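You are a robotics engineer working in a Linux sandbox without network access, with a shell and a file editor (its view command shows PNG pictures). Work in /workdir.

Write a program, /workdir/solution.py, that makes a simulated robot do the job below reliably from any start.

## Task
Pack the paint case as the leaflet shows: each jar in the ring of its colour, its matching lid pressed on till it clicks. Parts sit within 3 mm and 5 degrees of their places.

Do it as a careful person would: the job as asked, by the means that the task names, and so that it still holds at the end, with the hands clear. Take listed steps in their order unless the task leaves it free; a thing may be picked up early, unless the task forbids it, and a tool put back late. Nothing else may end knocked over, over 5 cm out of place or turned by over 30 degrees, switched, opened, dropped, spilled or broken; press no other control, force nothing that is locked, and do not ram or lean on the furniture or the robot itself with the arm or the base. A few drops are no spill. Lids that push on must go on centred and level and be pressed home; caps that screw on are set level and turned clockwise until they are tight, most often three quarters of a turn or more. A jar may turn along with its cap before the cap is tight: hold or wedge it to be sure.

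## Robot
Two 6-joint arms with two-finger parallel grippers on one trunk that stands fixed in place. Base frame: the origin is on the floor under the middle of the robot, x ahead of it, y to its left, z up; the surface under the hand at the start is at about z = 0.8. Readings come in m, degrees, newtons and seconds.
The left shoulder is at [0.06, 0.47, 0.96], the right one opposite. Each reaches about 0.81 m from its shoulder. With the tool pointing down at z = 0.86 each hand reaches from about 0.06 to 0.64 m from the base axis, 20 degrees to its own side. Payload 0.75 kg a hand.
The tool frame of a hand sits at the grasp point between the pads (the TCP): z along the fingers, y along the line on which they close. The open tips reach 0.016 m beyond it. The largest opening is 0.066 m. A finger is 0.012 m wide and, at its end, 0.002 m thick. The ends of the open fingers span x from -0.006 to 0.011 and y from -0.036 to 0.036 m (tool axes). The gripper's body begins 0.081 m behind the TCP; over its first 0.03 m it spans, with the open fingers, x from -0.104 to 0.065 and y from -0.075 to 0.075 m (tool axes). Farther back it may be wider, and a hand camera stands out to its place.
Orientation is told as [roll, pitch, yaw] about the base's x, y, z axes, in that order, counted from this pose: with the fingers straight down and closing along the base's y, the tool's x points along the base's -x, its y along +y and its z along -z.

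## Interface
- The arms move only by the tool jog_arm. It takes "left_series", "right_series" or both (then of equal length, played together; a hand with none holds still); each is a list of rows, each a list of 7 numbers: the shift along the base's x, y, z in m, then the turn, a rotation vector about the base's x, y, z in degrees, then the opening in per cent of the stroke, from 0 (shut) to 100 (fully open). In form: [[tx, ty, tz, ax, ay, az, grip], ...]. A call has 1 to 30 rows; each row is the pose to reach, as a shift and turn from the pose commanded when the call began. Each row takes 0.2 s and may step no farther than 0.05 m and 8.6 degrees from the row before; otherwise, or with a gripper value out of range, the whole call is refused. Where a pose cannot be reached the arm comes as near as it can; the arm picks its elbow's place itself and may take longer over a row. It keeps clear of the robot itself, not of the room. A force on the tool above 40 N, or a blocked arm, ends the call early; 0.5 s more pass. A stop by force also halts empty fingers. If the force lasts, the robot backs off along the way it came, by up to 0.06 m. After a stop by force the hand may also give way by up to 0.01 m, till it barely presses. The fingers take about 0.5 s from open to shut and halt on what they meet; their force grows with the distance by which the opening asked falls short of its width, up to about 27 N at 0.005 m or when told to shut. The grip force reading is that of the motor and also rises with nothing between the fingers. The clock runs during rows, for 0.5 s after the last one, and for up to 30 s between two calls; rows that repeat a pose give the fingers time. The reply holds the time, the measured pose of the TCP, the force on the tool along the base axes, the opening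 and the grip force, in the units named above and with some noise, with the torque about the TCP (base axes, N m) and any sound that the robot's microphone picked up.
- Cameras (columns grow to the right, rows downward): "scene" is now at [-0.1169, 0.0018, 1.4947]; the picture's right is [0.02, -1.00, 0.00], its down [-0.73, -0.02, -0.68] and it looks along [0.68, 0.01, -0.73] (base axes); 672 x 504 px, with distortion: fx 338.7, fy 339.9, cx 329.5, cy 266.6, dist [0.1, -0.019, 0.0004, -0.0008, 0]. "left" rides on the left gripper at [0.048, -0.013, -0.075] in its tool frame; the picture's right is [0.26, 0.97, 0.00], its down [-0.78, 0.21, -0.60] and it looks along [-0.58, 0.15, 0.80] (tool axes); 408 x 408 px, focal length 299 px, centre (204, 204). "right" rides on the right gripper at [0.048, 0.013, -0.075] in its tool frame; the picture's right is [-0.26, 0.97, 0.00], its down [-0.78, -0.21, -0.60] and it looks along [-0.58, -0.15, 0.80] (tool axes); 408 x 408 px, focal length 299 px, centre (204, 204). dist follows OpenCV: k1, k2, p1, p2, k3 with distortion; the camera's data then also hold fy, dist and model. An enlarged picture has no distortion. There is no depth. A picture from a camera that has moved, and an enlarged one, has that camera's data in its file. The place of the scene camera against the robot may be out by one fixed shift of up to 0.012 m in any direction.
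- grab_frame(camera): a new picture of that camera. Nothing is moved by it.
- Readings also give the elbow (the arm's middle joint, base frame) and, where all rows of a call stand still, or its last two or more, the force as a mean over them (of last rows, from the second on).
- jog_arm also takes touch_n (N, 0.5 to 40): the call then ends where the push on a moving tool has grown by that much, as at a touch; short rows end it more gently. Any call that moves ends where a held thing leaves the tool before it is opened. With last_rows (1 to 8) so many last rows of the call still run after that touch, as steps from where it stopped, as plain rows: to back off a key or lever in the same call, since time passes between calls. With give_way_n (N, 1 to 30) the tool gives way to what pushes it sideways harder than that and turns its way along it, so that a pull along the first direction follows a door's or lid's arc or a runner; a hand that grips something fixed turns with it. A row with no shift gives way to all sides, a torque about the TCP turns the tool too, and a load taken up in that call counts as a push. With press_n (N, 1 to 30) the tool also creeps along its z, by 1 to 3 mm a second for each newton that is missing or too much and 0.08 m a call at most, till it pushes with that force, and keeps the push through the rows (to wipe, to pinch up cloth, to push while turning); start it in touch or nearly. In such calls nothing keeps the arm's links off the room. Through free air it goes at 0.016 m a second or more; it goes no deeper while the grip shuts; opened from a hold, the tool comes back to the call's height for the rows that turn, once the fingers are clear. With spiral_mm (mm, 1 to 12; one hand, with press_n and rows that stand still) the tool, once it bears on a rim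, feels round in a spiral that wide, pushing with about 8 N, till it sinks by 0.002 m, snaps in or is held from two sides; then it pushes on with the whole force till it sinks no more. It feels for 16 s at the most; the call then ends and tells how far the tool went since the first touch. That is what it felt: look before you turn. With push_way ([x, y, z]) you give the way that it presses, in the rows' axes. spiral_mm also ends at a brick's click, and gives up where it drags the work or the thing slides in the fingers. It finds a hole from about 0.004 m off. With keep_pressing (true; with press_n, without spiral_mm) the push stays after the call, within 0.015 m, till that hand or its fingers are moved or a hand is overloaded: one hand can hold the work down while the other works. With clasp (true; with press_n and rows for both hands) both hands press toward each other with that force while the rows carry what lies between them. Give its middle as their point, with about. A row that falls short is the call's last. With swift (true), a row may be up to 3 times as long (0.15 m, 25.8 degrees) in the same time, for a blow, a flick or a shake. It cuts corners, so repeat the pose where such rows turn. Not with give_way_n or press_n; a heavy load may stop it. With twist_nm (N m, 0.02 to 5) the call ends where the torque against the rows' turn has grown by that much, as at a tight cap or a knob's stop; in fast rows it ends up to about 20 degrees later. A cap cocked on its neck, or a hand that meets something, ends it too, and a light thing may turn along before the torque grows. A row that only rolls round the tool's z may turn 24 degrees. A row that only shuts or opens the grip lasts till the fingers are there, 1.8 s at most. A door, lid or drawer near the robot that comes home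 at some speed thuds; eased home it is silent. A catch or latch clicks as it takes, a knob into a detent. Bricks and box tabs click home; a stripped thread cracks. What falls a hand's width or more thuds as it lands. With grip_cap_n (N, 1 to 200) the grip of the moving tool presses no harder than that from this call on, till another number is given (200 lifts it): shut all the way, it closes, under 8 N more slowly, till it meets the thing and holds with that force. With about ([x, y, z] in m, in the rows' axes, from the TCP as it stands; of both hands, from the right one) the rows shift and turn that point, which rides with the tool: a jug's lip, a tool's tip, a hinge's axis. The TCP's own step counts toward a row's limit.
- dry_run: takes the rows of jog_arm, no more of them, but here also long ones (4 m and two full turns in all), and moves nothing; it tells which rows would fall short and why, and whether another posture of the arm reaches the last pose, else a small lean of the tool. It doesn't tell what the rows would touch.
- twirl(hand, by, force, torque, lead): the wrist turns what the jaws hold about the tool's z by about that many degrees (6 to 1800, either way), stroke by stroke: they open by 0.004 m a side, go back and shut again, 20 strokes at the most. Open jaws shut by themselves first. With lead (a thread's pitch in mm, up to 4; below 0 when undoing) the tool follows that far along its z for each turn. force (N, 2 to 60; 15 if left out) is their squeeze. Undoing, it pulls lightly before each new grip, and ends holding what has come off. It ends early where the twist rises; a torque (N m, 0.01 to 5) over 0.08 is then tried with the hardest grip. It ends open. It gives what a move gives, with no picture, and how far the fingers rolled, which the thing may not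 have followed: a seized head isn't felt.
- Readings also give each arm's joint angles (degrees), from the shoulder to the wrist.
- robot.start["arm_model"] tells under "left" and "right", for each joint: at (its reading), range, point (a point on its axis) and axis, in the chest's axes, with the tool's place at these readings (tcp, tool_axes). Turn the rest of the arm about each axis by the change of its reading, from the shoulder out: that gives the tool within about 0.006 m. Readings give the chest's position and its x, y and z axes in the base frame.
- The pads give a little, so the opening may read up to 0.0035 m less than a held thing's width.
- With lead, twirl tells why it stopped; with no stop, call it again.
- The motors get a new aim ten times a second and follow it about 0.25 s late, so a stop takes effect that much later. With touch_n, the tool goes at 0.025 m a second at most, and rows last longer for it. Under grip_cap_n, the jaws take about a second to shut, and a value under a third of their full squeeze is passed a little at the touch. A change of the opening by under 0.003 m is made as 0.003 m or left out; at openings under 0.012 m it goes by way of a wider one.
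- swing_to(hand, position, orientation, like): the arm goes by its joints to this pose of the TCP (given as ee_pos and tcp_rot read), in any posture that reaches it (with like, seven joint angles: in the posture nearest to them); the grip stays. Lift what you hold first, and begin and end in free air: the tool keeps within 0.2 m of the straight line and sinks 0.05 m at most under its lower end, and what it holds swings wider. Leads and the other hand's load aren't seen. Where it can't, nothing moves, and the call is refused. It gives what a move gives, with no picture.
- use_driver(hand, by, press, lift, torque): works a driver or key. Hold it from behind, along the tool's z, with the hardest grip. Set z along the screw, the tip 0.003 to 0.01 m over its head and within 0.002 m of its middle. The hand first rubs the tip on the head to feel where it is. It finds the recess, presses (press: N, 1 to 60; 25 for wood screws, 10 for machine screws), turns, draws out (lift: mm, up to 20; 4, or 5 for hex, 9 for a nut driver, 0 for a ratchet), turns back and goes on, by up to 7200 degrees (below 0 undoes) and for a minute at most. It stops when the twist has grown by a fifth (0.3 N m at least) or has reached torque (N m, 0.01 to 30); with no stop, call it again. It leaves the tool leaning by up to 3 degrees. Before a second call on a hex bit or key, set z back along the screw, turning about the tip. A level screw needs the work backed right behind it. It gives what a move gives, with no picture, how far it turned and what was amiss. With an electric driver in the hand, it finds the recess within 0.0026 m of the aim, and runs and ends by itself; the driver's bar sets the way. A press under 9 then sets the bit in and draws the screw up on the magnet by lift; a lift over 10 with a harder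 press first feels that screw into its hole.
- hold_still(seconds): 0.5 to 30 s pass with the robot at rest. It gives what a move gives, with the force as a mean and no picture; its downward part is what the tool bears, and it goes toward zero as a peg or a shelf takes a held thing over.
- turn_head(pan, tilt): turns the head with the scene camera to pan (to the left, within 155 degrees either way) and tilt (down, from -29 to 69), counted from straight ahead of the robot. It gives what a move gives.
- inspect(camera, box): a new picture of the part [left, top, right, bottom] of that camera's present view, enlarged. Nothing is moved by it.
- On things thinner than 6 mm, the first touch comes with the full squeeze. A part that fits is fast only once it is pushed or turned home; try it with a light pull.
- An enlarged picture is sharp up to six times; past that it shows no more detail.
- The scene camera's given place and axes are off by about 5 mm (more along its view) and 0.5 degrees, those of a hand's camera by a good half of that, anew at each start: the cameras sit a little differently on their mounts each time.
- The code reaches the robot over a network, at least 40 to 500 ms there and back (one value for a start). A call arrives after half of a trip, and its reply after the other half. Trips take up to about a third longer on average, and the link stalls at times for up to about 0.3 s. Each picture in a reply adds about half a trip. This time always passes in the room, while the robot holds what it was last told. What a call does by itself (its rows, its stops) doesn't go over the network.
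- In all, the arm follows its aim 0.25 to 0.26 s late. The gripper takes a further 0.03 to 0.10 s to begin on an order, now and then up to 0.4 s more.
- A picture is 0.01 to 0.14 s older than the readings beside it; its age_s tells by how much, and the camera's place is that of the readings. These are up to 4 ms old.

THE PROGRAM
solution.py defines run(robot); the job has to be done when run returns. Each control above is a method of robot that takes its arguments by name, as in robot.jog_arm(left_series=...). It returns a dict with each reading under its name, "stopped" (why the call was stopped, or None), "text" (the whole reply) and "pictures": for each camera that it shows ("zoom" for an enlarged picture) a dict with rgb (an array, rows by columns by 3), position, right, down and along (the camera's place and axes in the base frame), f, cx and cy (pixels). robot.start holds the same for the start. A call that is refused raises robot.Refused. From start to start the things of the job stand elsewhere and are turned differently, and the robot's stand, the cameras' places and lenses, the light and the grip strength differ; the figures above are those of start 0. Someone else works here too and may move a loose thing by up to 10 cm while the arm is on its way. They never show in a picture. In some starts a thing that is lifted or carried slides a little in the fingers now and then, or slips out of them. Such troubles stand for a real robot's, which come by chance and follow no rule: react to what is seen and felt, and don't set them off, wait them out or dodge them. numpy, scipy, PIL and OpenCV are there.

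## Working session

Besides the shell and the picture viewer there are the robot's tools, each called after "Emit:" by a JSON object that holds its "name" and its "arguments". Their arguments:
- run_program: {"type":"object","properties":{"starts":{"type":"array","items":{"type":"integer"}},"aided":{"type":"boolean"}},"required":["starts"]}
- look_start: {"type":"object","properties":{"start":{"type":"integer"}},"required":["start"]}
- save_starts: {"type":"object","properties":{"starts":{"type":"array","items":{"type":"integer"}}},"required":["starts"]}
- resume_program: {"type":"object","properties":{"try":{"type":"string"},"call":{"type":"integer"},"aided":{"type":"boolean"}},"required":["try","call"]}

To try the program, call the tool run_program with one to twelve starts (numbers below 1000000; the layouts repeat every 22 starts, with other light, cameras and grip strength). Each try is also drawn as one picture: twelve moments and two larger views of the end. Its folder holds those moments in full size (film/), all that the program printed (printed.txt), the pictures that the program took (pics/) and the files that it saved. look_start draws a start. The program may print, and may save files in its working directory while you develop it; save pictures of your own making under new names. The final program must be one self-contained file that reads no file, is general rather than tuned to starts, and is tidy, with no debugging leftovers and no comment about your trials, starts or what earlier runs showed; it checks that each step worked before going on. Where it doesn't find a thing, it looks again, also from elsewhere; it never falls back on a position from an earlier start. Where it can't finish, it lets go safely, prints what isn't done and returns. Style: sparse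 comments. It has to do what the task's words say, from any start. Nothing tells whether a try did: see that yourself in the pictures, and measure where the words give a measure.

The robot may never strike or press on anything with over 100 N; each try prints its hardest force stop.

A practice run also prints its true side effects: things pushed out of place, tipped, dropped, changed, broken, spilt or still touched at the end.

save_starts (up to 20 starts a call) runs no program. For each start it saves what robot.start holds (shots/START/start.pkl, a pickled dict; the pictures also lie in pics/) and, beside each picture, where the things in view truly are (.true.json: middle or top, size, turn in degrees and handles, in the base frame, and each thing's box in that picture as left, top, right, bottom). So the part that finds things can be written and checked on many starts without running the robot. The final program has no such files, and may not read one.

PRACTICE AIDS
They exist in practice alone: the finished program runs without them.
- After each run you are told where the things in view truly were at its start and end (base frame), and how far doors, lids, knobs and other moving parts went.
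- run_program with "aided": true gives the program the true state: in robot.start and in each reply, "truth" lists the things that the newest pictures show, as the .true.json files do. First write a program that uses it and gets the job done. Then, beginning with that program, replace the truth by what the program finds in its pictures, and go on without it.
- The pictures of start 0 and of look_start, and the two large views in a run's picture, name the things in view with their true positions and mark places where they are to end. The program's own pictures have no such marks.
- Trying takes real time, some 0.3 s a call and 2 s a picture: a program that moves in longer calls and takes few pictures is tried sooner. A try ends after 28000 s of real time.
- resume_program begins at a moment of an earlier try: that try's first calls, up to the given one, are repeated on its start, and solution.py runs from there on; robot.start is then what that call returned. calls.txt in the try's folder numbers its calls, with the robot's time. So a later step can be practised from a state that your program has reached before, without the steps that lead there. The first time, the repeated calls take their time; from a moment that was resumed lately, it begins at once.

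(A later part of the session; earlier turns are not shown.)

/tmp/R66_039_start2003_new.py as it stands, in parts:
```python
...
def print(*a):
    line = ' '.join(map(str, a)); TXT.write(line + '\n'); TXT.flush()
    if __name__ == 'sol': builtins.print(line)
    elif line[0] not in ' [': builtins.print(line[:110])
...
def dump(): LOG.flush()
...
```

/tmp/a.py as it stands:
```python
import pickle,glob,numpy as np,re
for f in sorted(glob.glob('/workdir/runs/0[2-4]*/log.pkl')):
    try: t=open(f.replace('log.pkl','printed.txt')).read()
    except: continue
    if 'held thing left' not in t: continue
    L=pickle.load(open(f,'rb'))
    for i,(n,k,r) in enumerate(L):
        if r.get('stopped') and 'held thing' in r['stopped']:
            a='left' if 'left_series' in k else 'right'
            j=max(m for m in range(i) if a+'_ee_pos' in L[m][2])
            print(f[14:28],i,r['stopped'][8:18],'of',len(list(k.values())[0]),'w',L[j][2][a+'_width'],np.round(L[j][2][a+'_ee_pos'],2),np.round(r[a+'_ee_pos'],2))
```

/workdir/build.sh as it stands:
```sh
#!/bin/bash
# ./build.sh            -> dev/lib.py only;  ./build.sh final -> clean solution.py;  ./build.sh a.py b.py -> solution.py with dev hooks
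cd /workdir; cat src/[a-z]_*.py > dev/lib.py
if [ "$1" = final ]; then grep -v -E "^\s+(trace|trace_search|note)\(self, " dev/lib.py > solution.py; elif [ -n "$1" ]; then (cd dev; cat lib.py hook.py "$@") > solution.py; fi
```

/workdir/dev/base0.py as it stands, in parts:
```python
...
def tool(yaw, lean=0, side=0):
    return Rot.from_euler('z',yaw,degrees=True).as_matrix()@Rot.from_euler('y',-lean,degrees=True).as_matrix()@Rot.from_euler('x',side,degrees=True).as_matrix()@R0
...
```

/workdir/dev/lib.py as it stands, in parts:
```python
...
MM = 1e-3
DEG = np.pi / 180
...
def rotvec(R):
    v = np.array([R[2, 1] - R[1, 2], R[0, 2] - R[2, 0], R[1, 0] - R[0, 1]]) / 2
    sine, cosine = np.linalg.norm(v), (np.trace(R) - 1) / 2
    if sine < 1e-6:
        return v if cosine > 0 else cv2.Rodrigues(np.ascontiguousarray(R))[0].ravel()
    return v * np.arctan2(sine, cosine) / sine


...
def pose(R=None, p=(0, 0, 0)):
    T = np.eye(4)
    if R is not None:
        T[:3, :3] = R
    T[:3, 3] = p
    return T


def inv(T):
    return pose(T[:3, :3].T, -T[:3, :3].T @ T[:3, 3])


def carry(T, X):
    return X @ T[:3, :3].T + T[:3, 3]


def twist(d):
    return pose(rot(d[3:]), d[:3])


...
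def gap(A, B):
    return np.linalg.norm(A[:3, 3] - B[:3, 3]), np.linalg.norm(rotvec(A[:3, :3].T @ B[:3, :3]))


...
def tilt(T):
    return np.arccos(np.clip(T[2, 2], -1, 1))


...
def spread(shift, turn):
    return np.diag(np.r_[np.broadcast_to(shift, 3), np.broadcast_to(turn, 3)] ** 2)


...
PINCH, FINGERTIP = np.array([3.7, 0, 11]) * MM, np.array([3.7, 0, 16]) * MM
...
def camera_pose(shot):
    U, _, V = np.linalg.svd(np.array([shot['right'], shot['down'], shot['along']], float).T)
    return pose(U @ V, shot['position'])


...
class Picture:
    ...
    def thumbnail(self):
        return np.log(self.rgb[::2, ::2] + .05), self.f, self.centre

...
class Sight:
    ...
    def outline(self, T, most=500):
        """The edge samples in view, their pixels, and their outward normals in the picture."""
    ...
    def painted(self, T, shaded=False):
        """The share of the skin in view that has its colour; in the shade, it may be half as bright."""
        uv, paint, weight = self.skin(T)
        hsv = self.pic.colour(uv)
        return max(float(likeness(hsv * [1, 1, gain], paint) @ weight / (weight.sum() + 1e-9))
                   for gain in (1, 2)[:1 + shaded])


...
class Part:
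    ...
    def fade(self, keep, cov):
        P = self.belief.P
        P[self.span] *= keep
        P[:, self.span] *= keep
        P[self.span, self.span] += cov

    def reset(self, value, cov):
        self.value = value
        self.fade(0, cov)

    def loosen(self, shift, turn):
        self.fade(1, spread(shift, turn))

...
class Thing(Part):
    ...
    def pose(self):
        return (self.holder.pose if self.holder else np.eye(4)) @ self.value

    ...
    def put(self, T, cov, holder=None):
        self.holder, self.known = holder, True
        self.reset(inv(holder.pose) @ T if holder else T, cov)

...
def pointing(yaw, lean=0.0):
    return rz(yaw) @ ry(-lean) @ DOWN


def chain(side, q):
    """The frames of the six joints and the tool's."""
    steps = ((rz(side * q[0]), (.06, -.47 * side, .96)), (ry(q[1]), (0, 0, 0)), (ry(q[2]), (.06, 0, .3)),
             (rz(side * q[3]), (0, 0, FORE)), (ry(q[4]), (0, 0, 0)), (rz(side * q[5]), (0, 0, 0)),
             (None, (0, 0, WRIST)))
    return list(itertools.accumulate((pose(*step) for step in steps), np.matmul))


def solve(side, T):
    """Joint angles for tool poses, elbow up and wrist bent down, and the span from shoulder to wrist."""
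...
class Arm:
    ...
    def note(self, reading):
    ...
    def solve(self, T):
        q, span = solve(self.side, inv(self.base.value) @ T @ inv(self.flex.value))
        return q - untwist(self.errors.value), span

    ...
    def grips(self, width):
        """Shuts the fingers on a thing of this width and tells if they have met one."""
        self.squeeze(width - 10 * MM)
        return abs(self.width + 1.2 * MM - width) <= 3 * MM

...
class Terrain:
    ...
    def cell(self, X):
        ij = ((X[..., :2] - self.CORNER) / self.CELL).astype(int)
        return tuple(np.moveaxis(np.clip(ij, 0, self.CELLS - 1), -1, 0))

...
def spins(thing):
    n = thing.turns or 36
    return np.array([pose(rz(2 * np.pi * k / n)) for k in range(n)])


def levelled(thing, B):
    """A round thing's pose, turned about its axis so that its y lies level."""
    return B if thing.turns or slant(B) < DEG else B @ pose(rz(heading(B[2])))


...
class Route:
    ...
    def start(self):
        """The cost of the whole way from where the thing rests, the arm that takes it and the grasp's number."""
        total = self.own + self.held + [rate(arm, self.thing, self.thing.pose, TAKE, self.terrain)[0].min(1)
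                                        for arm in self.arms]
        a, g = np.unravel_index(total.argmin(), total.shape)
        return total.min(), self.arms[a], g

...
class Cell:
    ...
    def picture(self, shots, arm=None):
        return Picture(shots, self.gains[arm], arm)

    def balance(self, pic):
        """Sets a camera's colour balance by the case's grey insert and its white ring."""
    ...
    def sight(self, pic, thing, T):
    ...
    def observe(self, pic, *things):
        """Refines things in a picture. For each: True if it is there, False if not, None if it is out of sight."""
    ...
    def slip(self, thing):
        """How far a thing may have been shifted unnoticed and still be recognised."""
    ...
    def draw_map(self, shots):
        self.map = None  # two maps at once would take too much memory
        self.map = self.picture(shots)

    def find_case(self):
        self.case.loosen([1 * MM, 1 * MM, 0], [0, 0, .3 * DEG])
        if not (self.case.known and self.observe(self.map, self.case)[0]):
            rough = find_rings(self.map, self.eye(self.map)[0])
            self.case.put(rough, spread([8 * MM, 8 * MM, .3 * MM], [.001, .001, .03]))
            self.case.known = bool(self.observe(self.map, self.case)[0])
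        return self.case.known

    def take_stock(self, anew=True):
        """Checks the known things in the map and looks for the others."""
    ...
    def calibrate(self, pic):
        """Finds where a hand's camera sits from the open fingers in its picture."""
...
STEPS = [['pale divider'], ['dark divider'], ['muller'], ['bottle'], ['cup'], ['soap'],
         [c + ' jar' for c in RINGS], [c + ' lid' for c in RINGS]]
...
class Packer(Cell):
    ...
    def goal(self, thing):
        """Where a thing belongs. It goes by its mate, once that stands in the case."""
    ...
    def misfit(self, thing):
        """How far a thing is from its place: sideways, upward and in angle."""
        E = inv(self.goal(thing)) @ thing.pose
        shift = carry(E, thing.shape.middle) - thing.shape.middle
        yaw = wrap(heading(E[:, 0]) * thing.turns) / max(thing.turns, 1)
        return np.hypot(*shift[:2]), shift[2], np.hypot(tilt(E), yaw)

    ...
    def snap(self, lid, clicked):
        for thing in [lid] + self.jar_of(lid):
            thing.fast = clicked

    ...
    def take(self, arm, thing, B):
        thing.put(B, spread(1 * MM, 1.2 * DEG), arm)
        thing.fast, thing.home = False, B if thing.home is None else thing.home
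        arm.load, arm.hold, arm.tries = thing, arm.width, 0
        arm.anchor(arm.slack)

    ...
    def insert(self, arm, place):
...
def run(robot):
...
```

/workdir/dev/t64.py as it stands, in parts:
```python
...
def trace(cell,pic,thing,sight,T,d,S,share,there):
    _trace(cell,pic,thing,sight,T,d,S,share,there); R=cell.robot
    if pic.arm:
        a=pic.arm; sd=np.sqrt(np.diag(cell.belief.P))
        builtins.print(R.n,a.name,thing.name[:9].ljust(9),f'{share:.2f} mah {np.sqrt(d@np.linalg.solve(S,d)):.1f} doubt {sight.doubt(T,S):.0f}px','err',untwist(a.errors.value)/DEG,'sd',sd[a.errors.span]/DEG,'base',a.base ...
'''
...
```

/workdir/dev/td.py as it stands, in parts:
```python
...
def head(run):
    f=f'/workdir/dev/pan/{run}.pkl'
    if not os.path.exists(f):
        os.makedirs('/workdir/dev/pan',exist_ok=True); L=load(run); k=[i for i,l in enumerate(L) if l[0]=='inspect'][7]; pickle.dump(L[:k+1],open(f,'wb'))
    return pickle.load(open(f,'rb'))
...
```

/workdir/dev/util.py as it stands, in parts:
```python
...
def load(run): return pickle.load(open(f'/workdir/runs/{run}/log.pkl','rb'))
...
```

```bash
cd /workdir && cat src/h_plan.py; cat dev/hook.py; cat dev/mp.py; ls dev
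```

```text
# ---------------------------------------------------------------- planning

NEVER, BLOCKED, ROLLING, HANDOVER, CROWDED, RELAY = 1e3, 70, 24, 8, 6, 3
TAKE, LET_GO, PASSING = 6 * MM, 4 * MM, 11 * MM
LEANS = np.array([0] + [sign * a for a in (8, 16, 24, 32, 40, 48, 56, 70, 80, 90, 100, 112) for sign in (1, -1)]) * DEG


class Terrain:
    """The heights of what stands on the table, widened by three margins."""
    CELL, LAYER, CORNER, CELLS = 2 * MM, 15 * MM, np.array([0, -.9]), np.array([480, 900])

    def __init__(self, clouds):
        z = np.zeros(self.CELLS, np.float32)
        for X in clouds:
            np.maximum.at(z, self.cell(X), X[:, 2])
        self.tight, self.wide, self.far = (
            cv2.dilate(z, cv2.getStructuringElement(cv2.MORPH_ELLIPSE if n > 3 else cv2.MORPH_RECT, (n, n)))
            for n in (3, 9, 25))

    def cell(self, X):
        ij = ((X[..., :2] - self.CORNER) / self.CELL).astype(int)
        return tuple(np.moveaxis(np.clip(ij, 0, self.CELLS - 1), -1, 0))

    def depth(self):
        """For each layer of height, how far sideways a cell lies inside what stands there."""
        return np.array([cv2.distanceTransform((self.wide > TABLE + k * self.LAYER).astype(np.uint8), cv2.DIST_L2, 3)
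                         for k in range(8)]) * self.CELL

    def shortfall(self, X):
        """How much higher these points would have to be to clear all that stands near them."""
        return (np.maximum(self.far[self.cell(X)], TABLE + .03) - X[..., 2]).max()

    def cost(self, T, width, ground):
        """How badly the gripper crowds things at these poses."""
        P = hand_points(width)
        X = P @ T[:, :3, :3].transpose(0, 2, 1) + T[:, None, :3, 3]
        cell, z, body = self.cell(X), X[..., 2], P[:, 2] < -.065
        hard = np.where(body, self.wide[cell] + 3 * MM, self.tight[cell]) - z
        layer = np.clip((z - TABLE) / self.LAYER, 0, 7).astype(int)
        hard = np.minimum(hard, self.depth[(layer, *cell)] - 5 * MM * ~body)
        soft = np.where(body, self.far[cell] + 12 * MM, self.wide[cell] + 2 * MM) - z
        low = (ground + np.where(body, 12 * MM, 1 * MM) - z).max(1)
        hard = np.maximum(hard.max(1), 3 * low)
        return (ramp(soft.max(1), 0, 10 * MM) * 1.5 + ramp(low, -1.5 * MM, 0) * .3 + (low > 2.5 * MM) * NEVER
                + (hard > 0) * (CROWDED + 1000 * hard))


def strain(arm, T):
    """How awkward these tool poses are for an arm."""
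    q, span = arm.solve(T)
    inside = ((q > RANGES[:, 0] + 5 * DEG) & (q < RANGES[:, 1] - 5 * DEG)).all(-1)
    ok = inside & (span < STRETCH - .002) & (span > .22) & (q[..., 4] > 10 * DEG) & (abs(q[..., 3]) < 130 * DEG)
    lean = np.arccos(np.clip(-T[..., 2, 2], -1, 1))
    return (NEVER * ~ok + 1.5 * ramp(span, .545, STRETCH) ** 2 + 2 * ramp(q[..., 4], 35 * DEG, 10 * DEG) ** 2
            + .3 * (q[..., 5] / np.pi) ** 2 + (q[..., 5] / np.pi) ** 8 + .4 * (lean / (30 * DEG)) ** 2)


def backed(T, distance):
    return shifted(T, -T[..., :3, 2] * distance)


def spins(thing):
    n = thing.turns or 36
    return np.array([pose(rz(2 * np.pi * k / n)) for k in range(n)])


def levelled(thing, B):
    """A round thing's pose, turned about its axis so that its y lies level."""
    return B if thing.turns or slant(B) < DEG else B @ pose(rz(heading(B[2])))


def ground_under(thing, B):
    """How high the wood beside a resting thing may be: one that leans does so on a board's edge."""
    lowest = carry(B, thing.shape.cloud)[:, 2].min()
    if thing.kind == 'divider':
        return min(lowest, TABLE + BOARD) - 2 * MM
    return lowest + (BOARD - MM) * (slant(B) > 7 * DEG)


class Grasp:
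    """A way to hold a thing, but for a turn about the thing's axis. A frame makes it one for a fallen thing."""

    def __init__(self, along, height, width, penalty, lean, frame=None):
        R = pointing(0, lean)
        self.tool = pose(R, np.array([along, 0, height]) * MM - R @ PINCH)
        self.width, self.makeshift = width * MM, frame is not None
        if self.makeshift:
            self.tool = frame @ self.tool
        self.cost = penalty + .3 * min(abs(lean) / (30 * DEG), 2) ** 2


def ease(arm, T, opening, terrain, ground):
    """The cost of bringing the gripper to each of these poses."""
    cost = np.maximum(strain(arm, T), strain(arm, raised(backed(T, 25 * MM), 20 * MM)) - .5) + 3 * T[..., 2, 1] ** 2
    ok = cost < NEVER
    if ok.any():
        cost[ok] += terrain.cost(T[ok], min(opening, OPEN), ground)
    return cost


def reluctance(thing, T):
    """The cost of turning the tool in a way that has gone wrong with this thing before."""
    return sum(1.2 * ramp((T[..., :3, :3] * S[:3, :3]).sum((-2, -1)), 2.2, 3) for S in thing.shunned[-3:])


def rate(arm, thing, B, margin, terrain):
    """The cost of each grasp, in each of its spins, of a thing that rests at B; and the tool's poses."""
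    tools = levelled(thing, B) @ spins(thing) @ np.array([g.tool for g in thing.grips])[:, None]
    widths, costs = np.array([g.width for g in thing.grips]), np.zeros(tools.shape[:2])
    for width in set(widths):
        costs[widths == width] = ease(arm, tools[widths == width], width + 2 * margin, terrain, ground_under(thing, B))
    return costs + reluctance(thing, tools), tools


def best_stop(arm, stops, terrain):
    """Of some poses with their tolls, the cheapest for the thing as it is held: its cost, number and spin."""
    thing = arm.load
    opening, total = arm.width + 2 * LET_GO, np.zeros((len(stops), len(spins(thing))))
    for k, (B, toll) in enumerate(stops):
        T = B @ spins(thing) @ inv(thing.value)
        total[k] = toll + reluctance(thing, T) + ease(arm, T, opening, terrain, ground_under(thing, B) - 1.5 * MM)
    stop, spin = np.unravel_index(total.argmin(), total.shape)
    return total.min(), stop, spins(thing)[spin]


class Route:
    """The cheapest way for a thing to the first of some stops; at the others it may be set down and taken anew."""

    def __init__(self, arms, thing, stops, terrain):
        self.arms, self.thing, self.stops, self.terrain = arms, thing, stops, terrain
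        self.own = np.array([g.cost for g in thing.grips])
        rates = np.array([[rate(arm, thing, B, LET_GO, terrain)[0].min(1) for arm in arms] for B, _ in stops])
        tolls = np.array([toll for _, toll in stops])
        self.resting = np.where(np.arange(len(stops)) == 0, 0, np.inf)
        for _ in range(4):
            self.held = (rates + self.resting[:, None, None]).min(0)
            self.resting[1:] = (tolls + (rates + self.own + self.held).min((1, 2)))[1:]
        toll = HANDOVER if thing.kind == 'divider' else HANDOVER + 2 * CROWDED if thing.reversible else np.inf
        in_the_way = np.array([thing.reversible and g.tool[2, 2] < .3 for g in thing.grips])
        for _ in range(2):
            self.by_hand = (self.own + self.held).min(1)[::-1] + toll
            self.held = np.minimum(self.held, self.by_hand[:, None] + NEVER * in_the_way)

    def start(self):
        """The cost of the whole way from where the thing rests, the arm that takes it and the grasp's number."""
        total = self.own + self.held + [rate(arm, self.thing, self.thing.pose, TAKE, self.terrain)[0].min(1)
                                        for arm in self.arms]
        a, g = np.unravel_index(total.argmin(), total.shape)
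        return total.min(), self.arms[a], g

    def next_stop(self, arm):
        return best_stop(arm, [(B, rest) for (B, _), rest in zip(self.stops, self.resting)], self.terrain)

    def meeting(self, giver, taker):
        """A pose in the air at which the thing can change hands; the taker's tool in its frame, and the width there."""
        thing, hold, goal = self.thing, inv(self.thing.value), self.stops[0][0]
        if thing.shape.round:
            turns = [rx(roll * DEG) @ S[:3, :3] for roll in (65, 90, 115) for S in spins(thing)[::3]]
        else:
            turns = [ry(pitch * DEG) @ rx(roll * DEG) for pitch in (-15, 0, 15) for roll in (-45, -25, 0, 25, 45)]
        places = np.array([pose(rz(yaw * DEG) @ R, (x, y, TABLE + .19 + .04 * thing.shape.round))
                           for yaw in range(0, 360, 15) for R in turns for x in (.32, .4, .46) for y in (-.05, .05)])

        def effort(arm, T, opening):
            return ease(arm, T, opening, self.terrain, TABLE + .1) + strain(arm, backed(T, 70 * MM)) / 4

        giving = effort(giver, places @ hold, OPEN)
        giving += 3 * ramp(goal[0, 3] - places[:, 0, 3], .05, .2)  # over the table, in case it slips
        easiest = np.argsort(giving)[:400]
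        places, giving = places[easiest], giving[easiest]
        hand, found = KDTree(carry(hold, hand_points(giver.width + 2 * TAKE))), []
        for grasp, onward in zip(thing.grips, self.own + self.held[self.arms.index(taker)]):
            opening = min(grasp.width + 2 * PASSING, OPEN)
            for tool in () if grasp.makeshift else spins(thing)[::1 + 2 * thing.shape.round] @ grasp.tool:
                clear = hand.query(carry(tool, hand_points(opening)))[0].min()
                if clear > (18 if thing.shape.round else 24) * MM:
                    costs = (giving + effort(taker, places @ tool, opening) + reluctance(thing, places @ tool)
                             + onward + 2 * ramp(clear, 45 * MM, 24 * MM))
                    found += [(costs[k], places[k], tool, grasp.width) for k in [costs.argmin()] if costs[k] < BLOCKED]
        return min(found, key=lambda f: f[0])[1:] if found else None


# ---- dev hook
import pickle, time
np.set_printoptions(precision=2, suppress=True, linewidth=170)
LOG = open('log.stream', 'wb')
import builtins
TXT = open('log.txt', 'w'); SHORT = []
def print(*a):
    line = ' '.join(map(str, a)); TXT.write(line + '\n'); TXT.flush()
    if __name__ == 'sol': builtins.print(line)
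    elif line[0] not in ' [': builtins.print(line[:110])
class Logged:
    def __init__(s, robot):
        s.robot = robot; s.start = robot.start; s.Refused = robot.Refused; s.n = 0; s.truth = {}; s.clock = 0
        s.keep('start', {}, s.start)
    def keep(s, name, k, r):
        (__name__ == 'sol' or pickle.dump((name, k, r), LOG)); s.clock = r.get('clock', s.clock)
        for t in r.get('truth', []):
            n = t['name']
            for w in (' pigment', 'teal stone ', 'brown binder ', 'white mixing ', 'pink brush ', 'beech paint '): n = n.replace(w, '')
            s.truth[n.replace('jar lid', 'lid')] = dict(t, call=s.n)
    def __getattr__(s, name):
        def f(**k):
            r = getattr(s.robot, name)(**k); s.n += 1; s.keep(name, k, r); return r
        return f
def dump(): LOG.flush()
VERB = [1]; SAVE = [0]
def trace(cell, pic, thing, sight, T, d, S, share, there):
    R = cell.robot; T2 = T @ twist(d)
    if VERB[0] > 1 or (VERB[0] and not there):
        print(f'   [{R.n}] {pic.arm.name if pic.arm else "scene"} {thing.name} share {share:.2f} paint {sight.painted(T2):.2f} d', d[:3] * 1e3, d[3:] / DEG, f'mah {np.sqrt(d @ np.linalg.solve(S, d)):.1f}', '' if there else 'LOST', '' if there or not len(sight.skin(T2)[0]) else np.percentile(pic.colour(sight.skin(T2)[0]), [20, 50, 80], axis=0).T.ravel())
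    if SAVE[0]:
        k = 2 if pic.arm else 1
        if not hasattr(pic, 'dbg'): pic.dbg = cv2.resize((np.clip(pic.rgb, 0, 1) ** .7 * 255).astype('u1'), None, fx=k, fy=k, interpolation=cv2.INTER_CUBIC)[..., ::-1].copy(); pic.n = R.n
        for u in sight.outline(T2, 1500)[1]: cv2.circle(pic.dbg, tuple(((u * k - .5) * 16).astype(int)), 11, (255, 255, 0) if there else (0, 0, 255), -1, cv2.LINE_AA, 4)
        cv2.imwrite(f'ov_{pic.n:04d}.jpg', pic.dbg)
def err(A, B):
    "A relative to B: world shift mm, world turn deg"
    return np.r_[(A[:3, 3] - B[:3, 3]) * 1e3, rotvec(A[:3, :3] @ B[:3, :3].T) / DEG]
def true_pose(R, name):
    t = R.truth[name]; return pose(rz(t['yaw'] * DEG), [*t['centre'][:2], t['foot_top_z'][0]])
def trace_search(cell, thing, found, pic):
    f = sorted([(round(float(m), 2), round(tilt(B) / DEG), tuple((B[:2, 3] * 1e3).round().astype(int).tolist())) for m, B in found], reverse=True)
    if not f or f[0][0] < .5 or cell.robot.n > 20: print('  search', pic.arm.name[0] if pic.arm else 's', thing.name, f[:3])
def true_off(cell, thing):
    "true middle of the thing in the case frame, from its goal"
    R = cell.robot
    if thing.name not in R.truth or 'case' not in R.truth: return ''
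    t = R.truth[thing.name]; C = true_pose(R, 'case'); G = inv(cell.case.pose) @ cell.goal(thing)
    return f"true@{t['call']} {(carry(inv(C), np.array(t['centre'])) - carry(G, thing.shape.middle)) * 1e3} tilt {t['tilt']}"
def note(cell, what, thing, arm, *a):
    n = cell.robot.n
    def off():
        G = cell.goal(thing); E = inv(cell.case.pose[:, :] ) @ thing.pose; G = inv(cell.case.pose) @ G; e = err(E, G)
        e[3:5] = np.cross(UP, E[:3, 2])[:2] / DEG; e[5] = wrap((heading(E[:, 0]) - heading(G[:, 0])) * thing.turns) / max(thing.turns, 1) / DEG
        return e
    lean = np.arccos(-arm.pose[2, 2].clip(-1, 1)) / DEG
    if what == 'fetch': s = f'{arm.name} cost {a[0]:.1f} lean {np.arccos(-a[1].tool[2, 2]) / DEG:.0f} pinch {carry(a[1].tool, PINCH) * 1e3} tilt {tilt(thing.pose) / DEG:.0f} stops {len(cell.route.stops)} t={time.time() - T0:.0f} clock={cell.robot.clock:.0f}'
    elif what == 'grasp': s = f'{err(arm.pose, a[0])} lean {lean:.0f} z {thing.pose[2, 3]:.4f}'
    elif what == 'deliver': s = f'cost {a[0]:.1f} stop {a[1]} w {arm.width * 1e3:.1f} ' + (str(cell.route.stops[a[1]][0][:3, 2:].T.ravel()) if a[1] else '')
    elif what == 'press': s = f'F {a[0]} above {a[1] * 1e3:.1f} drift {err(arm.pose, a[2])} read {a[3][arm.name + "_wrist_force"]} {arm.clicked} {a[3]["stopped"] or ""}'
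    elif what == 'swing':
        if len(a[0]) == 1: return
        s = ' '.join(f'{m:.2f}/{w:.2f}' for m, w, _ in a[0])
    elif what == 'meeting': s = f'{arm.name} at {a[0][:3, 3]} up {a[0][:3, 2]} long {a[0][:3, 0]} giver z {(a[0] @ inv(thing.value))[:3, 2]} taker z {(a[0] @ a[1])[:3, 2]} pinch {carry(a[1], PINCH) * 1e3}'
    elif what == 'lag':
        if abs(a[1]) < .003: return
        s = f'{a[0]} {a[1] * 1e3:.1f}'
    elif what == 'notch': s = f'lead {a[0]:.1f}'
    elif what == 'ends': s = f'{a[0] * 1e3} {off()}'
    elif what == 'peck': s = f'{a[0] * 1e3:.0f} {"STUCK" if a[1] else "ok"} {off()}'
    elif what == 'ready': s = f'{off()} lean {lean:.0f}'
    else: s = f'{off()} {true_off(cell, thing)}'
    print(('' if what == 'fetch' else '  ') + f'[{n}] {what} {thing.name if thing else ""} {s}')
T0 = time.time(); _run = run
def run(robot):
    R = Logged(robot)
    try: _run(R)
"""montage of a run's own pictures:  mp.py RUN lo-hi"""
import sys,glob,cv2,numpy as np,os
run=sys.argv[1]; ims=[]
files=sorted(glob.glob(f'/workdir/runs/{run}/pics/*.png'),key=lambda f:int(os.path.basename(f).split('_')[0]))
for a in sys.argv[2:]:
    lo,hi=(map(int,a.split('-')) if '-' in a else (int(a),int(a)))
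    for f in files:
        if lo<=int(os.path.basename(f).split('_')[0])<=hi:
            im=cv2.imread(f); im=cv2.resize(im,(int(408*im.shape[1]/im.shape[0]),408)); im=im[:, (im.shape[1]-408)//2:][:,:408].copy()
            cv2.putText(im,os.path.basename(f)[:-4],(4,16),0,.55,(0,255,255),1); ims.append(im)
ims=ims[:12]; w=min(len(ims),4 if len(ims)>6 else 3)
while len(ims)%w: ims.append(ims[0]*0)
cv2.imwrite('/tmp/m.jpg',np.vstack([np.hstack(ims[i:i+w]) for i in range(0,len(ims),w)]),[1,90])
at.py
base0.py
bias.py
colours.pkl
conv.py
dbg.py
div.py
drop.py
drop2.py
ds.py
ed.py
endpic.py
ends.py
final_off.py
flat.py
flat2.py
flat3.py
flip.py
fr.py
held
hook.py
kin0.py
lg.sh
lib.py
meas1.py
meas2.py
meas3.py
meas4.py
meas5.py
mem.py
mont.py
mos0.py
mp.py
opt.py
pan
patch1.py
probe.py
rd.py
refine.py
replay.py
rp.sh
sh.py
slips.py
snaps.py
survey.py
t1.py
t10.py
t11.py
t12.py
t13.py
t14.py
t15.py
t16.py
t17.py
t18.py
t2.py
t20.py
t21.py
t22.py
t23.py
t24.py
t25.py
t26.py
t27.py
t28.py
t29.py
t3.py
t30.py
t31.py
t32.py
t33.py
t34.py
t35.py
t36.py
t37.py
t38.py
t39.py
t4.py
t40.py
t41.py
t42.py
t43.py
t44.py
t45.py
t46.py
t47.py
t48.py
t49.py
t5.py
t50.py
t51.py
t52.py
t53.py
t54.py
t55.py
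t56.py
t57.py
t58.py
t59.py
t6.py
t60.py
t61.py
t62.py
t63.py
t64.py
t65.py
t66.py
t66s.py
t7.py
t8.py
t9.py
tall.sh
tb.py
td.py
tr.py
unused.py
util.py
x1.py
x2.py
x3.py
```

```bash
cd /workdir && cat runs/056_start2065/printed.txt; echo ----; cat runs/056_start2062/printed.txt; echo ---; for s in 2055 2056 2057 2058 2059 2060 2061 2063 2066 2067; do echo "== $s"; cat runs/056_start$s/printed.txt; done; python3 dev/mp.py 056_start2065 803-826
```

```text
the right arm was stopped: stopped in row 11 (right hand): the held thing left the tool; the commanded pose is now the measured one
something is in the way of the fingers at the muller
the blue lid has to be taken in another way
the blue lid has to be taken in another way
the blue lid is out of reach
the blue lid is not where it was
the blue lid is not where it was
the blue lid is not where it was
the blue lid is not where it was
the blue lid is not where it was
the blue lid is not where it was
row 8 steps farther than a row can; nothing moved
the left arm was stopped: stopped in row 4 (left hand): the force on the tool passed its limit at 40 N (the readings are from after the stop); the commanded pose is now the measured one
the blue lid has not stayed where it was set down
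the fingers found no blue jar
the fingers found no blue jar
the blue jar was not found
the blue jar was not found
the blue jar was not found
the blue jar was not found
the blue jar is not where it was
the blue jar was not found
Not done: blue jar, blue lid
----
the right arm was stopped: stopped in row 4 (right hand): the held thing left the tool; the commanded pose is now the measured one
the dark divider has to be taken in another way
the dark divider has to be taken in another way
the dark divider has to be taken in another way
the dark divider has to be taken in another way
the dark divider has to be taken in another way
the dark divider has to be taken in another way
the dark divider has to be taken in another way
the dark divider has to be taken in another way
the dark divider has to be taken in another way
the dark divider has to be taken in another way
the dark divider has to be taken in another way
Not done: dark divider, muller, bottle, cup, soap, white jar, yellow jar, red jar, green jar, blue jar, black jar, white lid, yellow lid, red lid, green lid, blue lid, black lid
---
== 2055
The case is packed.
== 2056
The case is packed.
== 2057
The case is packed.
== 2058
The case is packed.
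== 2059
The case is packed.
== 2060
The case is packed.
== 2061
The case is packed.
== 2063
the green lid is not where it was
The case is packed.
== 2066
The case is packed.
== 2067
The case is packed.
```

View /tmp/m.jpg

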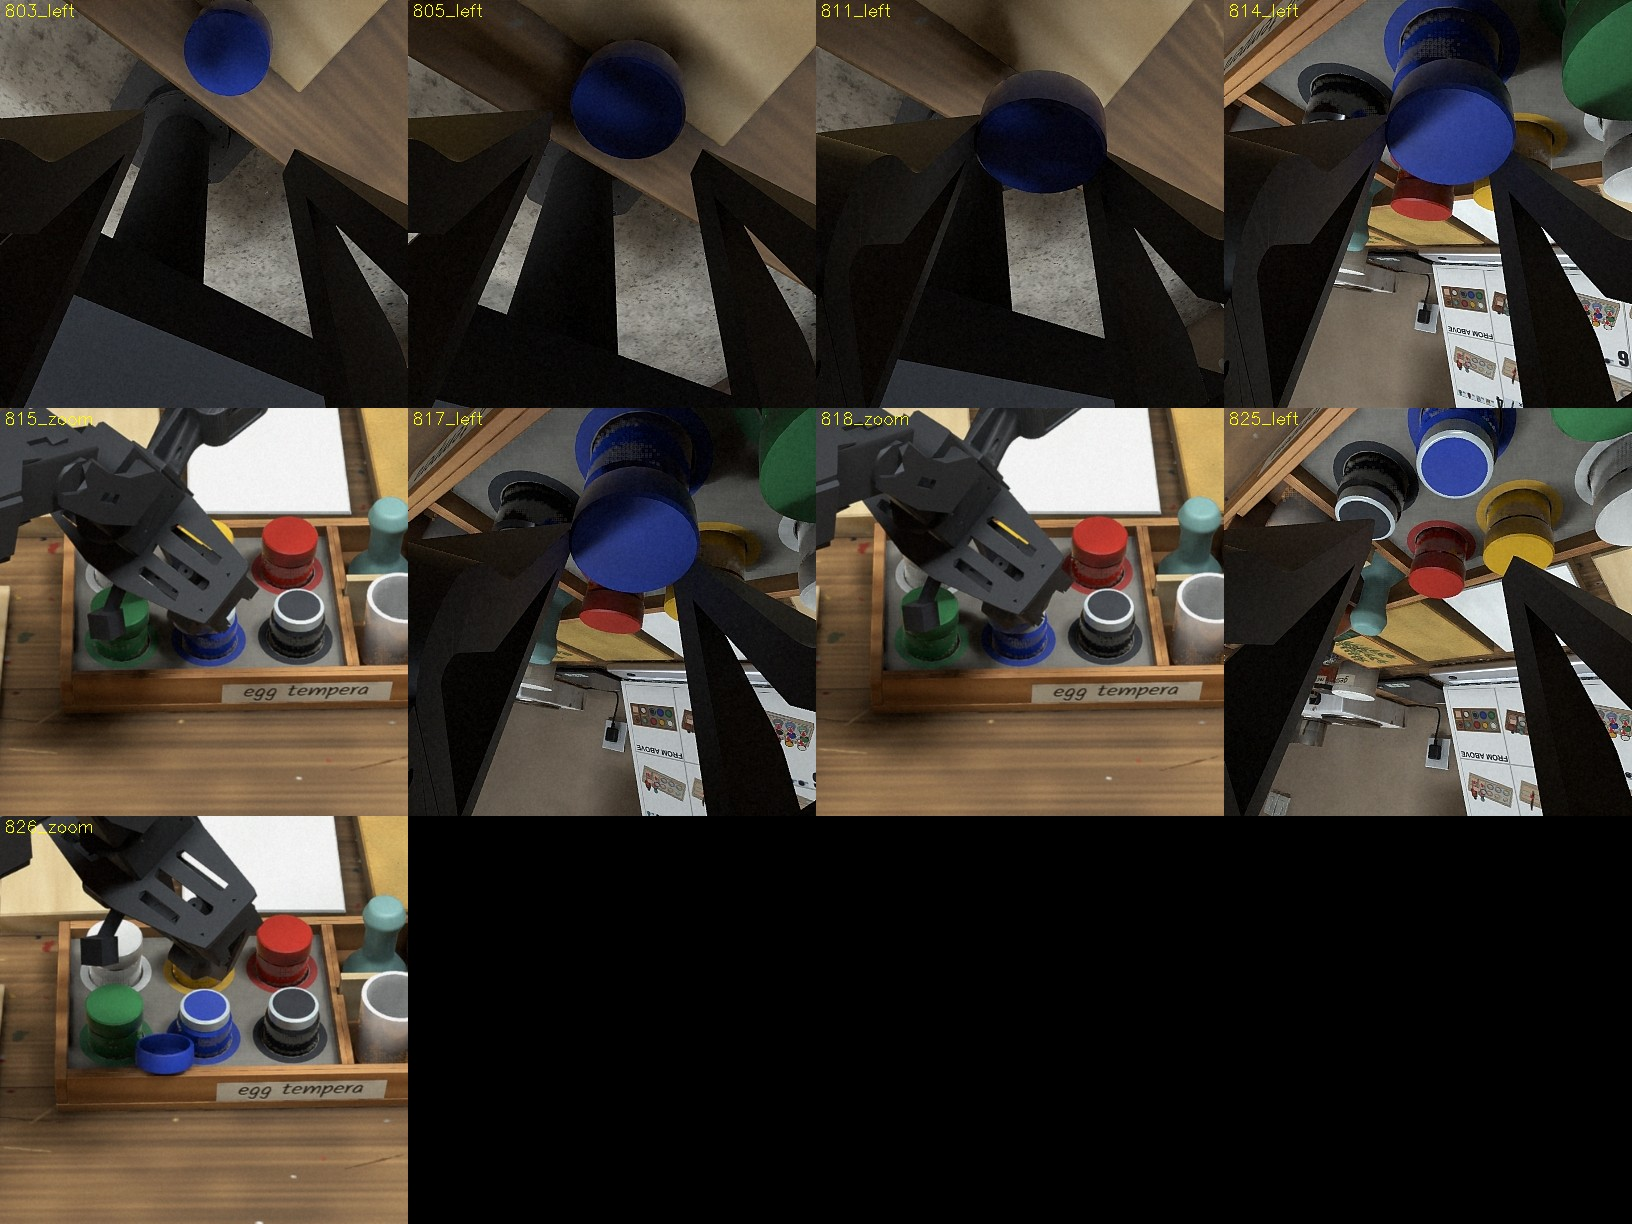

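```bash
cd /workdir && cat runs/056_start2065/pics/814_left.json; echo; cat runs/056_start2065/pics/815_zoom.json; echo; sed -n '745,775p' runs/056_start2065/calls.txt; ls runs/056_start2065/pics | grep png | sort -n | tr '\n' ' ' | cut -c1-5200; cat dev/util.py | head -40
```

```text
{"position": [0.4352, 0.0267, 0.9113], "right": [0.612, 0.7811, -0.1236], "down": [0.3325, -0.1122, 0.9364], "along": [0.7176, -0.6141, -0.3285], "f": 299.0, "cx": 204.0, "cy": 204.0, "age_s": 0.05}
{"position": [-0.12, -0.0001, 1.4901], "right": [-0.0006, -1.0, 0.0], "down": [-0.7667, 0.0005, -0.642], "along": [0.642, -0.0004, -0.7667], "f": 1696.1, "cx": 254.9, "cy": 373.3, "age_s": 0.048}
745 1269.5 s jog_arm
746 1269.7 s grab_frame
747 1270.3 s inspect
748 1277.4 s jog_arm
749 1277.7 s grab_frame
750 1280.2 s jog_arm
751 1280.5 s grab_frame
752 1282.3 s jog_arm
753 1283.6 s jog_arm
754 1285.0 s jog_arm
755 1286.9 s jog_arm
756 1289.6 s jog_arm
757 1289.9 s grab_frame
758 1300.4 s jog_arm
759 1301.7 s jog_arm
760 1302.0 s grab_frame
761 1303.8 s inspect
762 1306.3 s jog_arm
763 1306.5 s grab_frame
764 1307.3 s inspect
765 1309.8 s jog_arm
766 1311.1 s jog_arm
767 1312.3 s jog_arm
768 1313.7 s jog_arm
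769 1314.8 s jog_arm
770 1317.4 s jog_arm
771 1317.6 s grab_frame
772 1318.4 s inspect
773 1325.8 s jog_arm
774 1326.1 s inspect
775 1326.5 s inspect
000_left.png 000_right.png 000_scene.png 005_scene.png 006_zoom.png 007_zoom.png 008_zoom.png 009_zoom.png 010_zoom.png 011_zoom.png 012_zoom.png 013_zoom.png 016_left.png 019_left.png 024_right.png 026_right.png 031_left.png 034_left.png 037_left.png 041_right.png 044_right.png 051_right.png 054_right.png 055_zoom.png 057_right.png 058_zoom.png 064_right.png 065_zoom.png 071_right.png 072_zoom.png 076_right.png 077_zoom.png 085_right.png 087_right.png 090_right.png 097_right.png 099_right.png 100_zoom.png 103_right.png 104_zoom.png 109_right.png 110_zoom.png 113_right.png 114_zoom.png 120_right.png 123_right.png 125_right.png 132_right.png 135_zoom.png 136_zoom.png 137_zoom.png 138_zoom.png 139_zoom.png 140_zoom.png 141_zoom.png 142_zoom.png 145_right.png 147_zoom.png 148_zoom.png 149_zoom.png 150_zoom.png 151_zoom.png 152_zoom.png 153_zoom.png 154_zoom.png 157_right.png 161_right.png 169_zoom.png 170_zoom.png 171_zoom.png 172_zoom.png 173_zoom.png 174_zoom.png 175_zoom.png 176_zoom.png 178_right.png 183_right.png 190_right.png 192_right.png 194_zoom.png 201_right.png 204_zoom.png 205_zoom.png 206_zoom.png 207_zoom.png 208_zoom.png 209_zoom.png 210_zoom.png 211_zoom.png 213_right.png 215_right.png 222_right.png 225_right.png 226_zoom.png 229_right.png 230_zoom.png 238_right.png 242_right.png 244_right.png 246_right.png 252_right.png 255_right.png 256_zoom.png 258_right.png 259_zoom.png 267_right.png 274_right.png 277_right.png 279_right.png 281_right.png 287_right.png 290_right.png 291_zoom.png 293_right.png 294_zoom.png 302_right.png 308_right.png 315_right.png 318_right.png 320_right.png 322_right.png 329_right.png 331_right.png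 332_zoom.png 334_right.png 335_zoom.png 343_right.png 346_right.png 349_zoom.png 351_right.png 353_zoom.png 354_zoom.png 355_zoom.png 356_zoom.png 357_zoom.png 358_zoom.png 359_zoom.png 360_zoom.png 362_left.png 364_left.png 371_left.png 373_left.png 374_zoom.png 384_left.png 388_right.png 390_right.png 396_right.png 398_right.png 399_zoom.png 401_right.png 402_zoom.png 410_right.png 414_left.png 416_left.png 422_left.png 424_left.png 425_zoom.png 427_left.png 428_zoom.png 437_left.png 439_left.png 441_left.png 447_left.png 449_left.png 450_zoom.png 453_left.png 454_zoom.png 463_left.png 465_left.png 467_left.png 473_left.png 475_left.png 476_zoom.png 479_left.png 480_zoom.png 488_left.png 490_left.png 492_left.png 498_left.png 500_left.png 501_zoom.png 504_left.png 505_zoom.png 513_left.png 515_zoom.png 516_zoom.png 517_zoom.png 518_zoom.png 519_zoom.png 520_zoom.png 521_zoom.png 522_zoom.png 524_left.png 529_left.png 536_left.png 539_left.png 540_zoom.png 550_left.png 554_right.png 556_right.png 562_right.png 565_right.png 566_zoom.png 568_right.png 569_zoom.png 577_right.png 582_left.png 584_left.png 590_left.png 592_left.png 593_zoom.png 595_left.png 596_zoom.png 603_left.png 605_left.png 606_zoom.png 617_left.png 618_zoom.png 621_left.png 623_left.png 629_left.png 632_left.png 633_zoom.png 635_left.png 636_zoom.png 646_left.png 647_zoom.png 656_left.png 657_zoom.png 666_left.png 667_zoom.png 674_left.png 679_right.png 680_zoom.png 690_right.png 691_zoom.png 693_zoom.png 694_zoom.png 695_zoom.png 696_zoom.png 697_zoom.png 698_zoom.png 699_zoom.png 700_zoom.png 702_left.png 704_left.png 710_left.png 713_left.png 714_zoom.png 724_left.png 727_right.png 729_right.png 735_right.png 737_right.png 738_zoom.png 740_right.png 741_zoom.png 748_right.png 751_right.png 752_zoom.png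 761_right.png 762_zoom.png 765_left.png 767_left.png 773_left.png 775_left.png 776_zoom.png 778_left.png 779_zoom.png 786_left.png 788_left.png 789_zoom.png 800_left.png 801_zoom.png 803_left.png 805_left.png 811_left.png 814_left.png 815_zoom.png 817_left.png 818_zoom.png 825_left.png 826_zoom.png 829_zoom.png 830_zoom.png 831_zoom.png 832_zoom.png 833_zoom.png 834_zoom.png 835_zoom.png 836_zoom.png 839_right.png 843_right.png 847_zoom.png 848_zoom.png 849_zoom.png 850_zoom.png 851_zoom.png 852_zoom.png 853_zoom.png 854_zoom.png 856_right.png 860_right.png 867_right.png 869_right.png 870_zoom.png 873_right.png 874_zoom.png 881_right.png 883_zoom.png 884_zoom.png 885_zoom.png 886_zoom.png 887_zoom.png 888_zoom.png 889_zoom.png 890_zoom.png 893_right.png 897_right.png 904_right.png 906_right.png 907_zoom.png 909_right.png 910_zoom.png 917_right.png 921_right.png 923_zoom.png 924_zoom.png 925_zoom.png 926_zoom.png 927_zoom.png 928_zoom.png 929_zoom.png 930_zoom.png 931_zoom.png 932_zoom.png 933_zoom.png 934_zoom.png 935_zoom.png 936_zoom.png 937_zoom.png 938_zoom.png 940_right.png 942_zoom.png 943_zoom.png 944_zoom.png 945_zoom.png 946_zoom.png 947_zoom.png 948_zoom.png 949_zoom.png 951_right.png 953_right.png 956_zoom.png 957_zoom.png 958_zoom.png 959_zoom.png 960_zoom.png 961_zoom.png 962_zoom.png 963_zoom.png 965_right.png 968_zoom.png 969_zoom.png 970_zoom.png 971_zoom.png 972_zoom.png 973_zoom.png 974_zoom.png 975_zoom.png 978_right.png 982_right.png 986_zoom.png 987_zoom.png 988_zoom.png 989_zoom.png 990_zoom.png 991_zoom.png 992_zoom.png 993_zoom.png 995_right.png 997_zoom.png 998_zoom.png 999_zoom.png 1000_zoom.png 1001_zoom.png 1002_zoom.png 1003_zoom.png 1004_zoom.png 1006_right.png 1008_right.png
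import sys,pickle; sys.path.insert(0,'/workdir/dev')
from lib import *
np.set_printoptions(precision=2,suppress=True,linewidth=170)
def load(run): return pickle.load(open(f'/workdir/runs/{run}/log.pkl','rb'))
def zooms(L): return [r['pictures']['zoom'] for n,k,r in L if n=='inspect']
def truth(L):
    T={}
    for n,k,r in L[::-1]:
        for t in r.get('truth',[]): T[t['name'].replace(' pigment','').replace('jar lid','lid').replace('teal stone ','').replace('brown binder ','').replace('white mixing ','').replace('pink brush ','').replace('beech paint ','')]=t
    return T
def overlay(pic,items,scale=2,crop=None,gain=1):
    im=cv2.resize((np.clip(pic.rgb*gain,0,1)*255).astype('u1'),None,fx=scale,fy=scale,interpolation=cv2.INTER_CUBIC); A=[]
    for sight,T in items:
        E,uv,n=sight.outline(T,3000); A.append(uv)
        for u in uv: cv2.circle(im,tuple(((u*scale-.5)*16).astype(int)),12,(0,255,255),-1,cv2.LINE_AA,4)
    if crop is not None and len(np.vstack(A)):
        A=np.vstack(A); lo=np.maximum((A.min(0)-crop)*scale,0).astype(int); hi=((A.max(0)+crop)*scale).astype(int); im=im[lo[1]:hi[1],lo[0]:hi[0]]
    return im
```

```bash
cd /workdir && cat > dev/off.py <<'E'
"""offline reconstruction from a clean run's pictures"""
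import sys,pickle,json,glob,os
sys.path.insert(0,'/workdir/dev')
import lib
from lib import *
np.set_printoptions(precision=2,suppress=True,linewidth=170)
class Fake:
    class Refused(Exception): pass
    def __init__(s,start): s.start=pickle.load(open(f'/workdir/shots/{start}/start.pkl','rb')); s.n=0
OV={}
V=[1]
def trace(cell,pic,thing,sight,T,d,S,share,there):
    T2=T@twist(d)
    if V[0]: print(f'   {pic.tag} {thing.name} share {share:.2f} paint {sight.painted(T2):.2f} d', d[:3]*1e3, d[3:]/DEG, f'mah {np.sqrt(d@np.linalg.solve(S,d)):.1f}','' if there else 'LOST')
    draw(pic,sight,T2,(255,255,0) if there else (0,0,255))
def draw(pic,sight,T2,c):
    k=2 if pic.arm or pic.size[0]<700 else 1
    if pic.tag not in OV: OV[pic.tag]=cv2.resize((np.clip(pic.rgb,0,1)**.7*255).astype('u1'),None,fx=k,fy=k,interpolation=cv2.INTER_CUBIC)[...,::-1].copy()
    for u in sight.outline(T2,1500)[1]: cv2.circle(OV[pic.tag],tuple(((u*k-.5)*16).astype(int)),11,c,-1,cv2.LINE_AA,4)
def trace_search(cell,thing,found,pic):
    if V[0]: print('  search',pic.tag,thing.name,[(round(float(m),2),round(tilt(B)/DEG),tuple((carry(inv(cell.case.pose),carry(B,thing.shape.middle))*1e3).round().astype(int).tolist())) for m,B in found[:4]])
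lib.trace,lib.trace_search,lib.note=trace,trace_search,lambda *a:None
class Off:
    def __init__(s,run):
        s.dir=f'/workdir/runs/{run}/pics'; s.R=Fake(int(run.split('start')[1])); s.p=Packer(s.R)
        s.m0={a.name:a.mount.value.copy() for a in s.p.arms}
        for arm in s.p.arms:
            pic=s.p.picture([s.R.start['pictures'][arm.name]],arm); pic.tag='start'; s.p.calibrate(pic); s.park(arm)
    def park(s,arm):
        arm.note(chain(arm.side,arm.solve(pose(pointing(0),(.3,-.5*arm.side,1.12)))[0])[-1])
    def shot(s,n):
        f=glob.glob(f'{s.dir}/{n:03d}_*.png')[0]; d=json.load(open(f[:-3]+'json')); d['rgb']=cv2.imread(f)[...,::-1].copy(); d['cam']=f[:-4].split('_')[-1]; return d
    def pic(s,n,width=None):
        d=s.shot(n); arm=None
        if d['cam'] in s.m0:
            arm=s.p.arms[d['cam']=='right']; arm.note(camera_pose(d)@inv(s.m0[arm.name])); arm.flex.loosen(.2*MM,.03*DEG)
            if width: arm.width=width*MM
        pic=s.p.picture([d],arm); pic.tag=str(n); return pic
    def survey(s,n):
        for a in s.p.arms: s.park(a)
        s.p.draw_map([s.shot(k) for k in range(n,n+8)]); s.p.map.tag=f'map{n}'
    def begin(s,ov,m,views):
        p=s.p; p.overview=s.shot(ov); p.head.reset(camera_pose(p.overview),spread(8*MM,.4*DEG)); s.survey(m); p.find_case(); p.balance(p.map)
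        p.draw_map(p.map.shots); p.map.tag=f'map{m}'; p.outset=p.map.thumbnail(); p.take_stock(anew=False)
        for arm,vs in zip(p.arms,views):
            for i,n in enumerate(vs):
                pic=s.pic(n)
                if not i: P=p.belief.P.copy(); p.observe(pic,p.case); p.belief.P=P
                p.observe(pic,p.case)
            p.balance(pic); s.park(arm)
    def packed(s,*names):
        p=s.p
        for n in names:
            t=p.things[n]; t.home=t.pose; t.holder=None; t.put(p.goal(t),spread(.6*MM,.6*DEG),p.case); t.checked=True
            if t.kind=='divider': t.fast=True
            if t.kind=='lid': p.snap(t,True)
def err(A,B): return np.r_[(A[:3,3]-B[:3,3])*1e3,rotvec(A[:3,:3]@B[:3,:3].T)/DEG]
def show(*tags,w=3):
    ims=[cv2.resize(OV[str(t)],(816,int(816*OV[str(t)].shape[0]/OV[str(t)].shape[1]))) for t in tags]
    ims=[np.pad(i,((0,816-i.shape[0]),(0,0),(0,0))) for i in ims]
    w=min(w,len(ims))
    while len(ims)%w: ims.append(ims[0]*0)
    cv2.imwrite('/tmp/m.jpg',np.vstack([np.hstack(ims[i:i+w]) for i in range(0,len(ims),w)]),[1,90])
E
./build.sh; cat > dev/o1.py <<'E'
from off import *
o=Off('056_start2065'); p=o.p; V[0]=0
o.begin(5,6,[(16,19),(24,26)])
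pickle.dump(o,open('/tmp/o2065.pkl','wb')) if 0 else None
V[0]=1
o.packed(*[n for st in STEPS for n in st if n not in('blue lid','black lid')])
L=p.arms[0]
for n in (775,778,786,788,800): p.observe(o.pic(n,37 if n<780 else 46 if n==786 else 1),p.case)
lid,jar=p.things['blue lid'],p.things['blue jar']
print('lid',lid.pose[:3,3],tilt(lid.pose)/DEG)
for n in (803,805):
    pic=o.pic(n,50); lid.fade(1,p.slip(lid)*.04); p.observe(pic,lid); print('lid',lid.pose[:3,3]*1e3,tilt(lid.pose)/DEG)
g=[g for g in lid.grips if not g.makeshift]
B=lid.pose; 
best=min(((gap(T,L.pose)[1],i,j) for i,g in enumerate(lid.grips) for j,T in enumerate(levelled(lid,B)@spins(lid)@g.tool)))
print(best); g=lid.grips[best[1]]; print(np.arccos(-g.tool[2,2])/DEG, carry(g.tool,PINCH)*1e3)
pic=o.pic(811,36.5); p.take(L,lid,L.pose@inv(g.tool)); v0=lid.value.copy()
lid.fade(1,p.slip(lid)*.09); p.observe(pic,lid); print('inhand',err(lid.value,v0))
for a,b in((814,815),(817,818)):
    pic=o.pic(a); lid.fade(1,p.slip(lid)*.01); p.observe(pic,p.case,jar,lid); print('inhand',err(lid.value,v0),'misfit',np.array(p.misfit(lid))/[MM,MM,DEG])
    p.observe(o.pic(b),p.case,jar,lid); print('inhand',err(lid.value,v0),'misfit',np.array(p.misfit(lid))/[MM,MM,DEG])
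show(811,814,817,818,w=2)
E
cd dev && time python3 o1.py
```

```text
   775 case share 0.71 paint 0.57 d [ 0.1 -0.3  0.6] [-0.21 -0.03 -0.11] mah 1.0 
   778 case share 0.72 paint 0.57 d [-0.08 -0.19 -0.07] [-0.1   0.   -0.03] mah 0.7 
   786 case share 0.88 paint 0.88 d [-0.13  0.02  0.18] [-0.09 -0.03  0.04] mah 0.9 
   788 case share 0.90 paint 0.93 d [ 0.07 -0.24 -0.08] [-0.03 -0.01 -0.01] mah 0.5 
   800 case share 0.90 paint 0.91 d [-0.01 -0.08  0.04] [-0.02  0.    0.01] mah 0.3 
lid [0.36 0.13 0.81] 24.601439250465944
   803 blue lid share 0.64 paint 0.96 d [ 1.68  0.29 -3.89] [-3.86  0.13  0.21] mah 2.4 
lid [365.71 132.27 807.31] 21.133209922818615
   805 blue lid share 0.72 paint 0.87 d [-0.11 -0.24 -0.08] [-0.12 -0.42  0.02] mah 0.4 
lid [365.59 132.26 807.23] 21.216242518030793
(np.float64(0.12527790319427265), 3, 20)
15.999999999999993 [0.  0.  6.5]
   811 blue lid share 0.65 paint 0.63 d [-5.81 -0.09  1.3 ] [ 0.84  4.99 -0.  ] mah 4.2 
inhand [ 4.66  0.05 -1.94 -0.77  4.97  0.22]
   814 case share 0.80 paint 0.80 d [-0.31 -0.38 -0.86] [-0.05  0.26 -0.05] mah 0.9 
   814 blue jar share 0.73 paint 0.64 d [-0.   -0.27 -0.79] [ 0.24 -0.22 -0.  ] mah 1.4 
   814 blue lid share 0.84 paint 0.97 d [-1.13 -0.24 -2.9 ] [-0.94 -3.4   0.14] mah 1.1 
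inhand [ 6.73 -0.14  0.39  0.08  1.56 -0.18] misfit [ 9.34 10.32 17.07]
   815 case share 0.81 paint 0.91 d [ 0.    0.27 -0.18] [-0.01 -0.01  0.03] mah 0.8 
inhand [ 6.73 -0.15  0.39  0.08  1.55 -0.18] misfit [ 9.34 10.32 17.07]
   817 case share 0.81 paint 0.79 d [0.11 0.05 0.38] [-0.01  0.03  0.03] mah 1.0 
   817 blue lid share 0.79 paint 0.96 d [-0.04 -0.02 -0.03] [-0.04  0.1   0.02] mah 0.2 
inhand [ 6.76 -0.17  0.4   0.12  1.64 -0.21] misfit [ 6.13 10.11 15.56]
   818 case share 0.81 paint 0.89 d [ 0.01  0.13 -0.09] [-0.   -0.    0.01] mah 0.5 
inhand [ 6.76 -0.17  0.4   0.12  1.64 -0.21] misfit [ 6.13 10.11 15.56]
real	1m10.416s
user	1m19.783s
sys	0m0.557s
```

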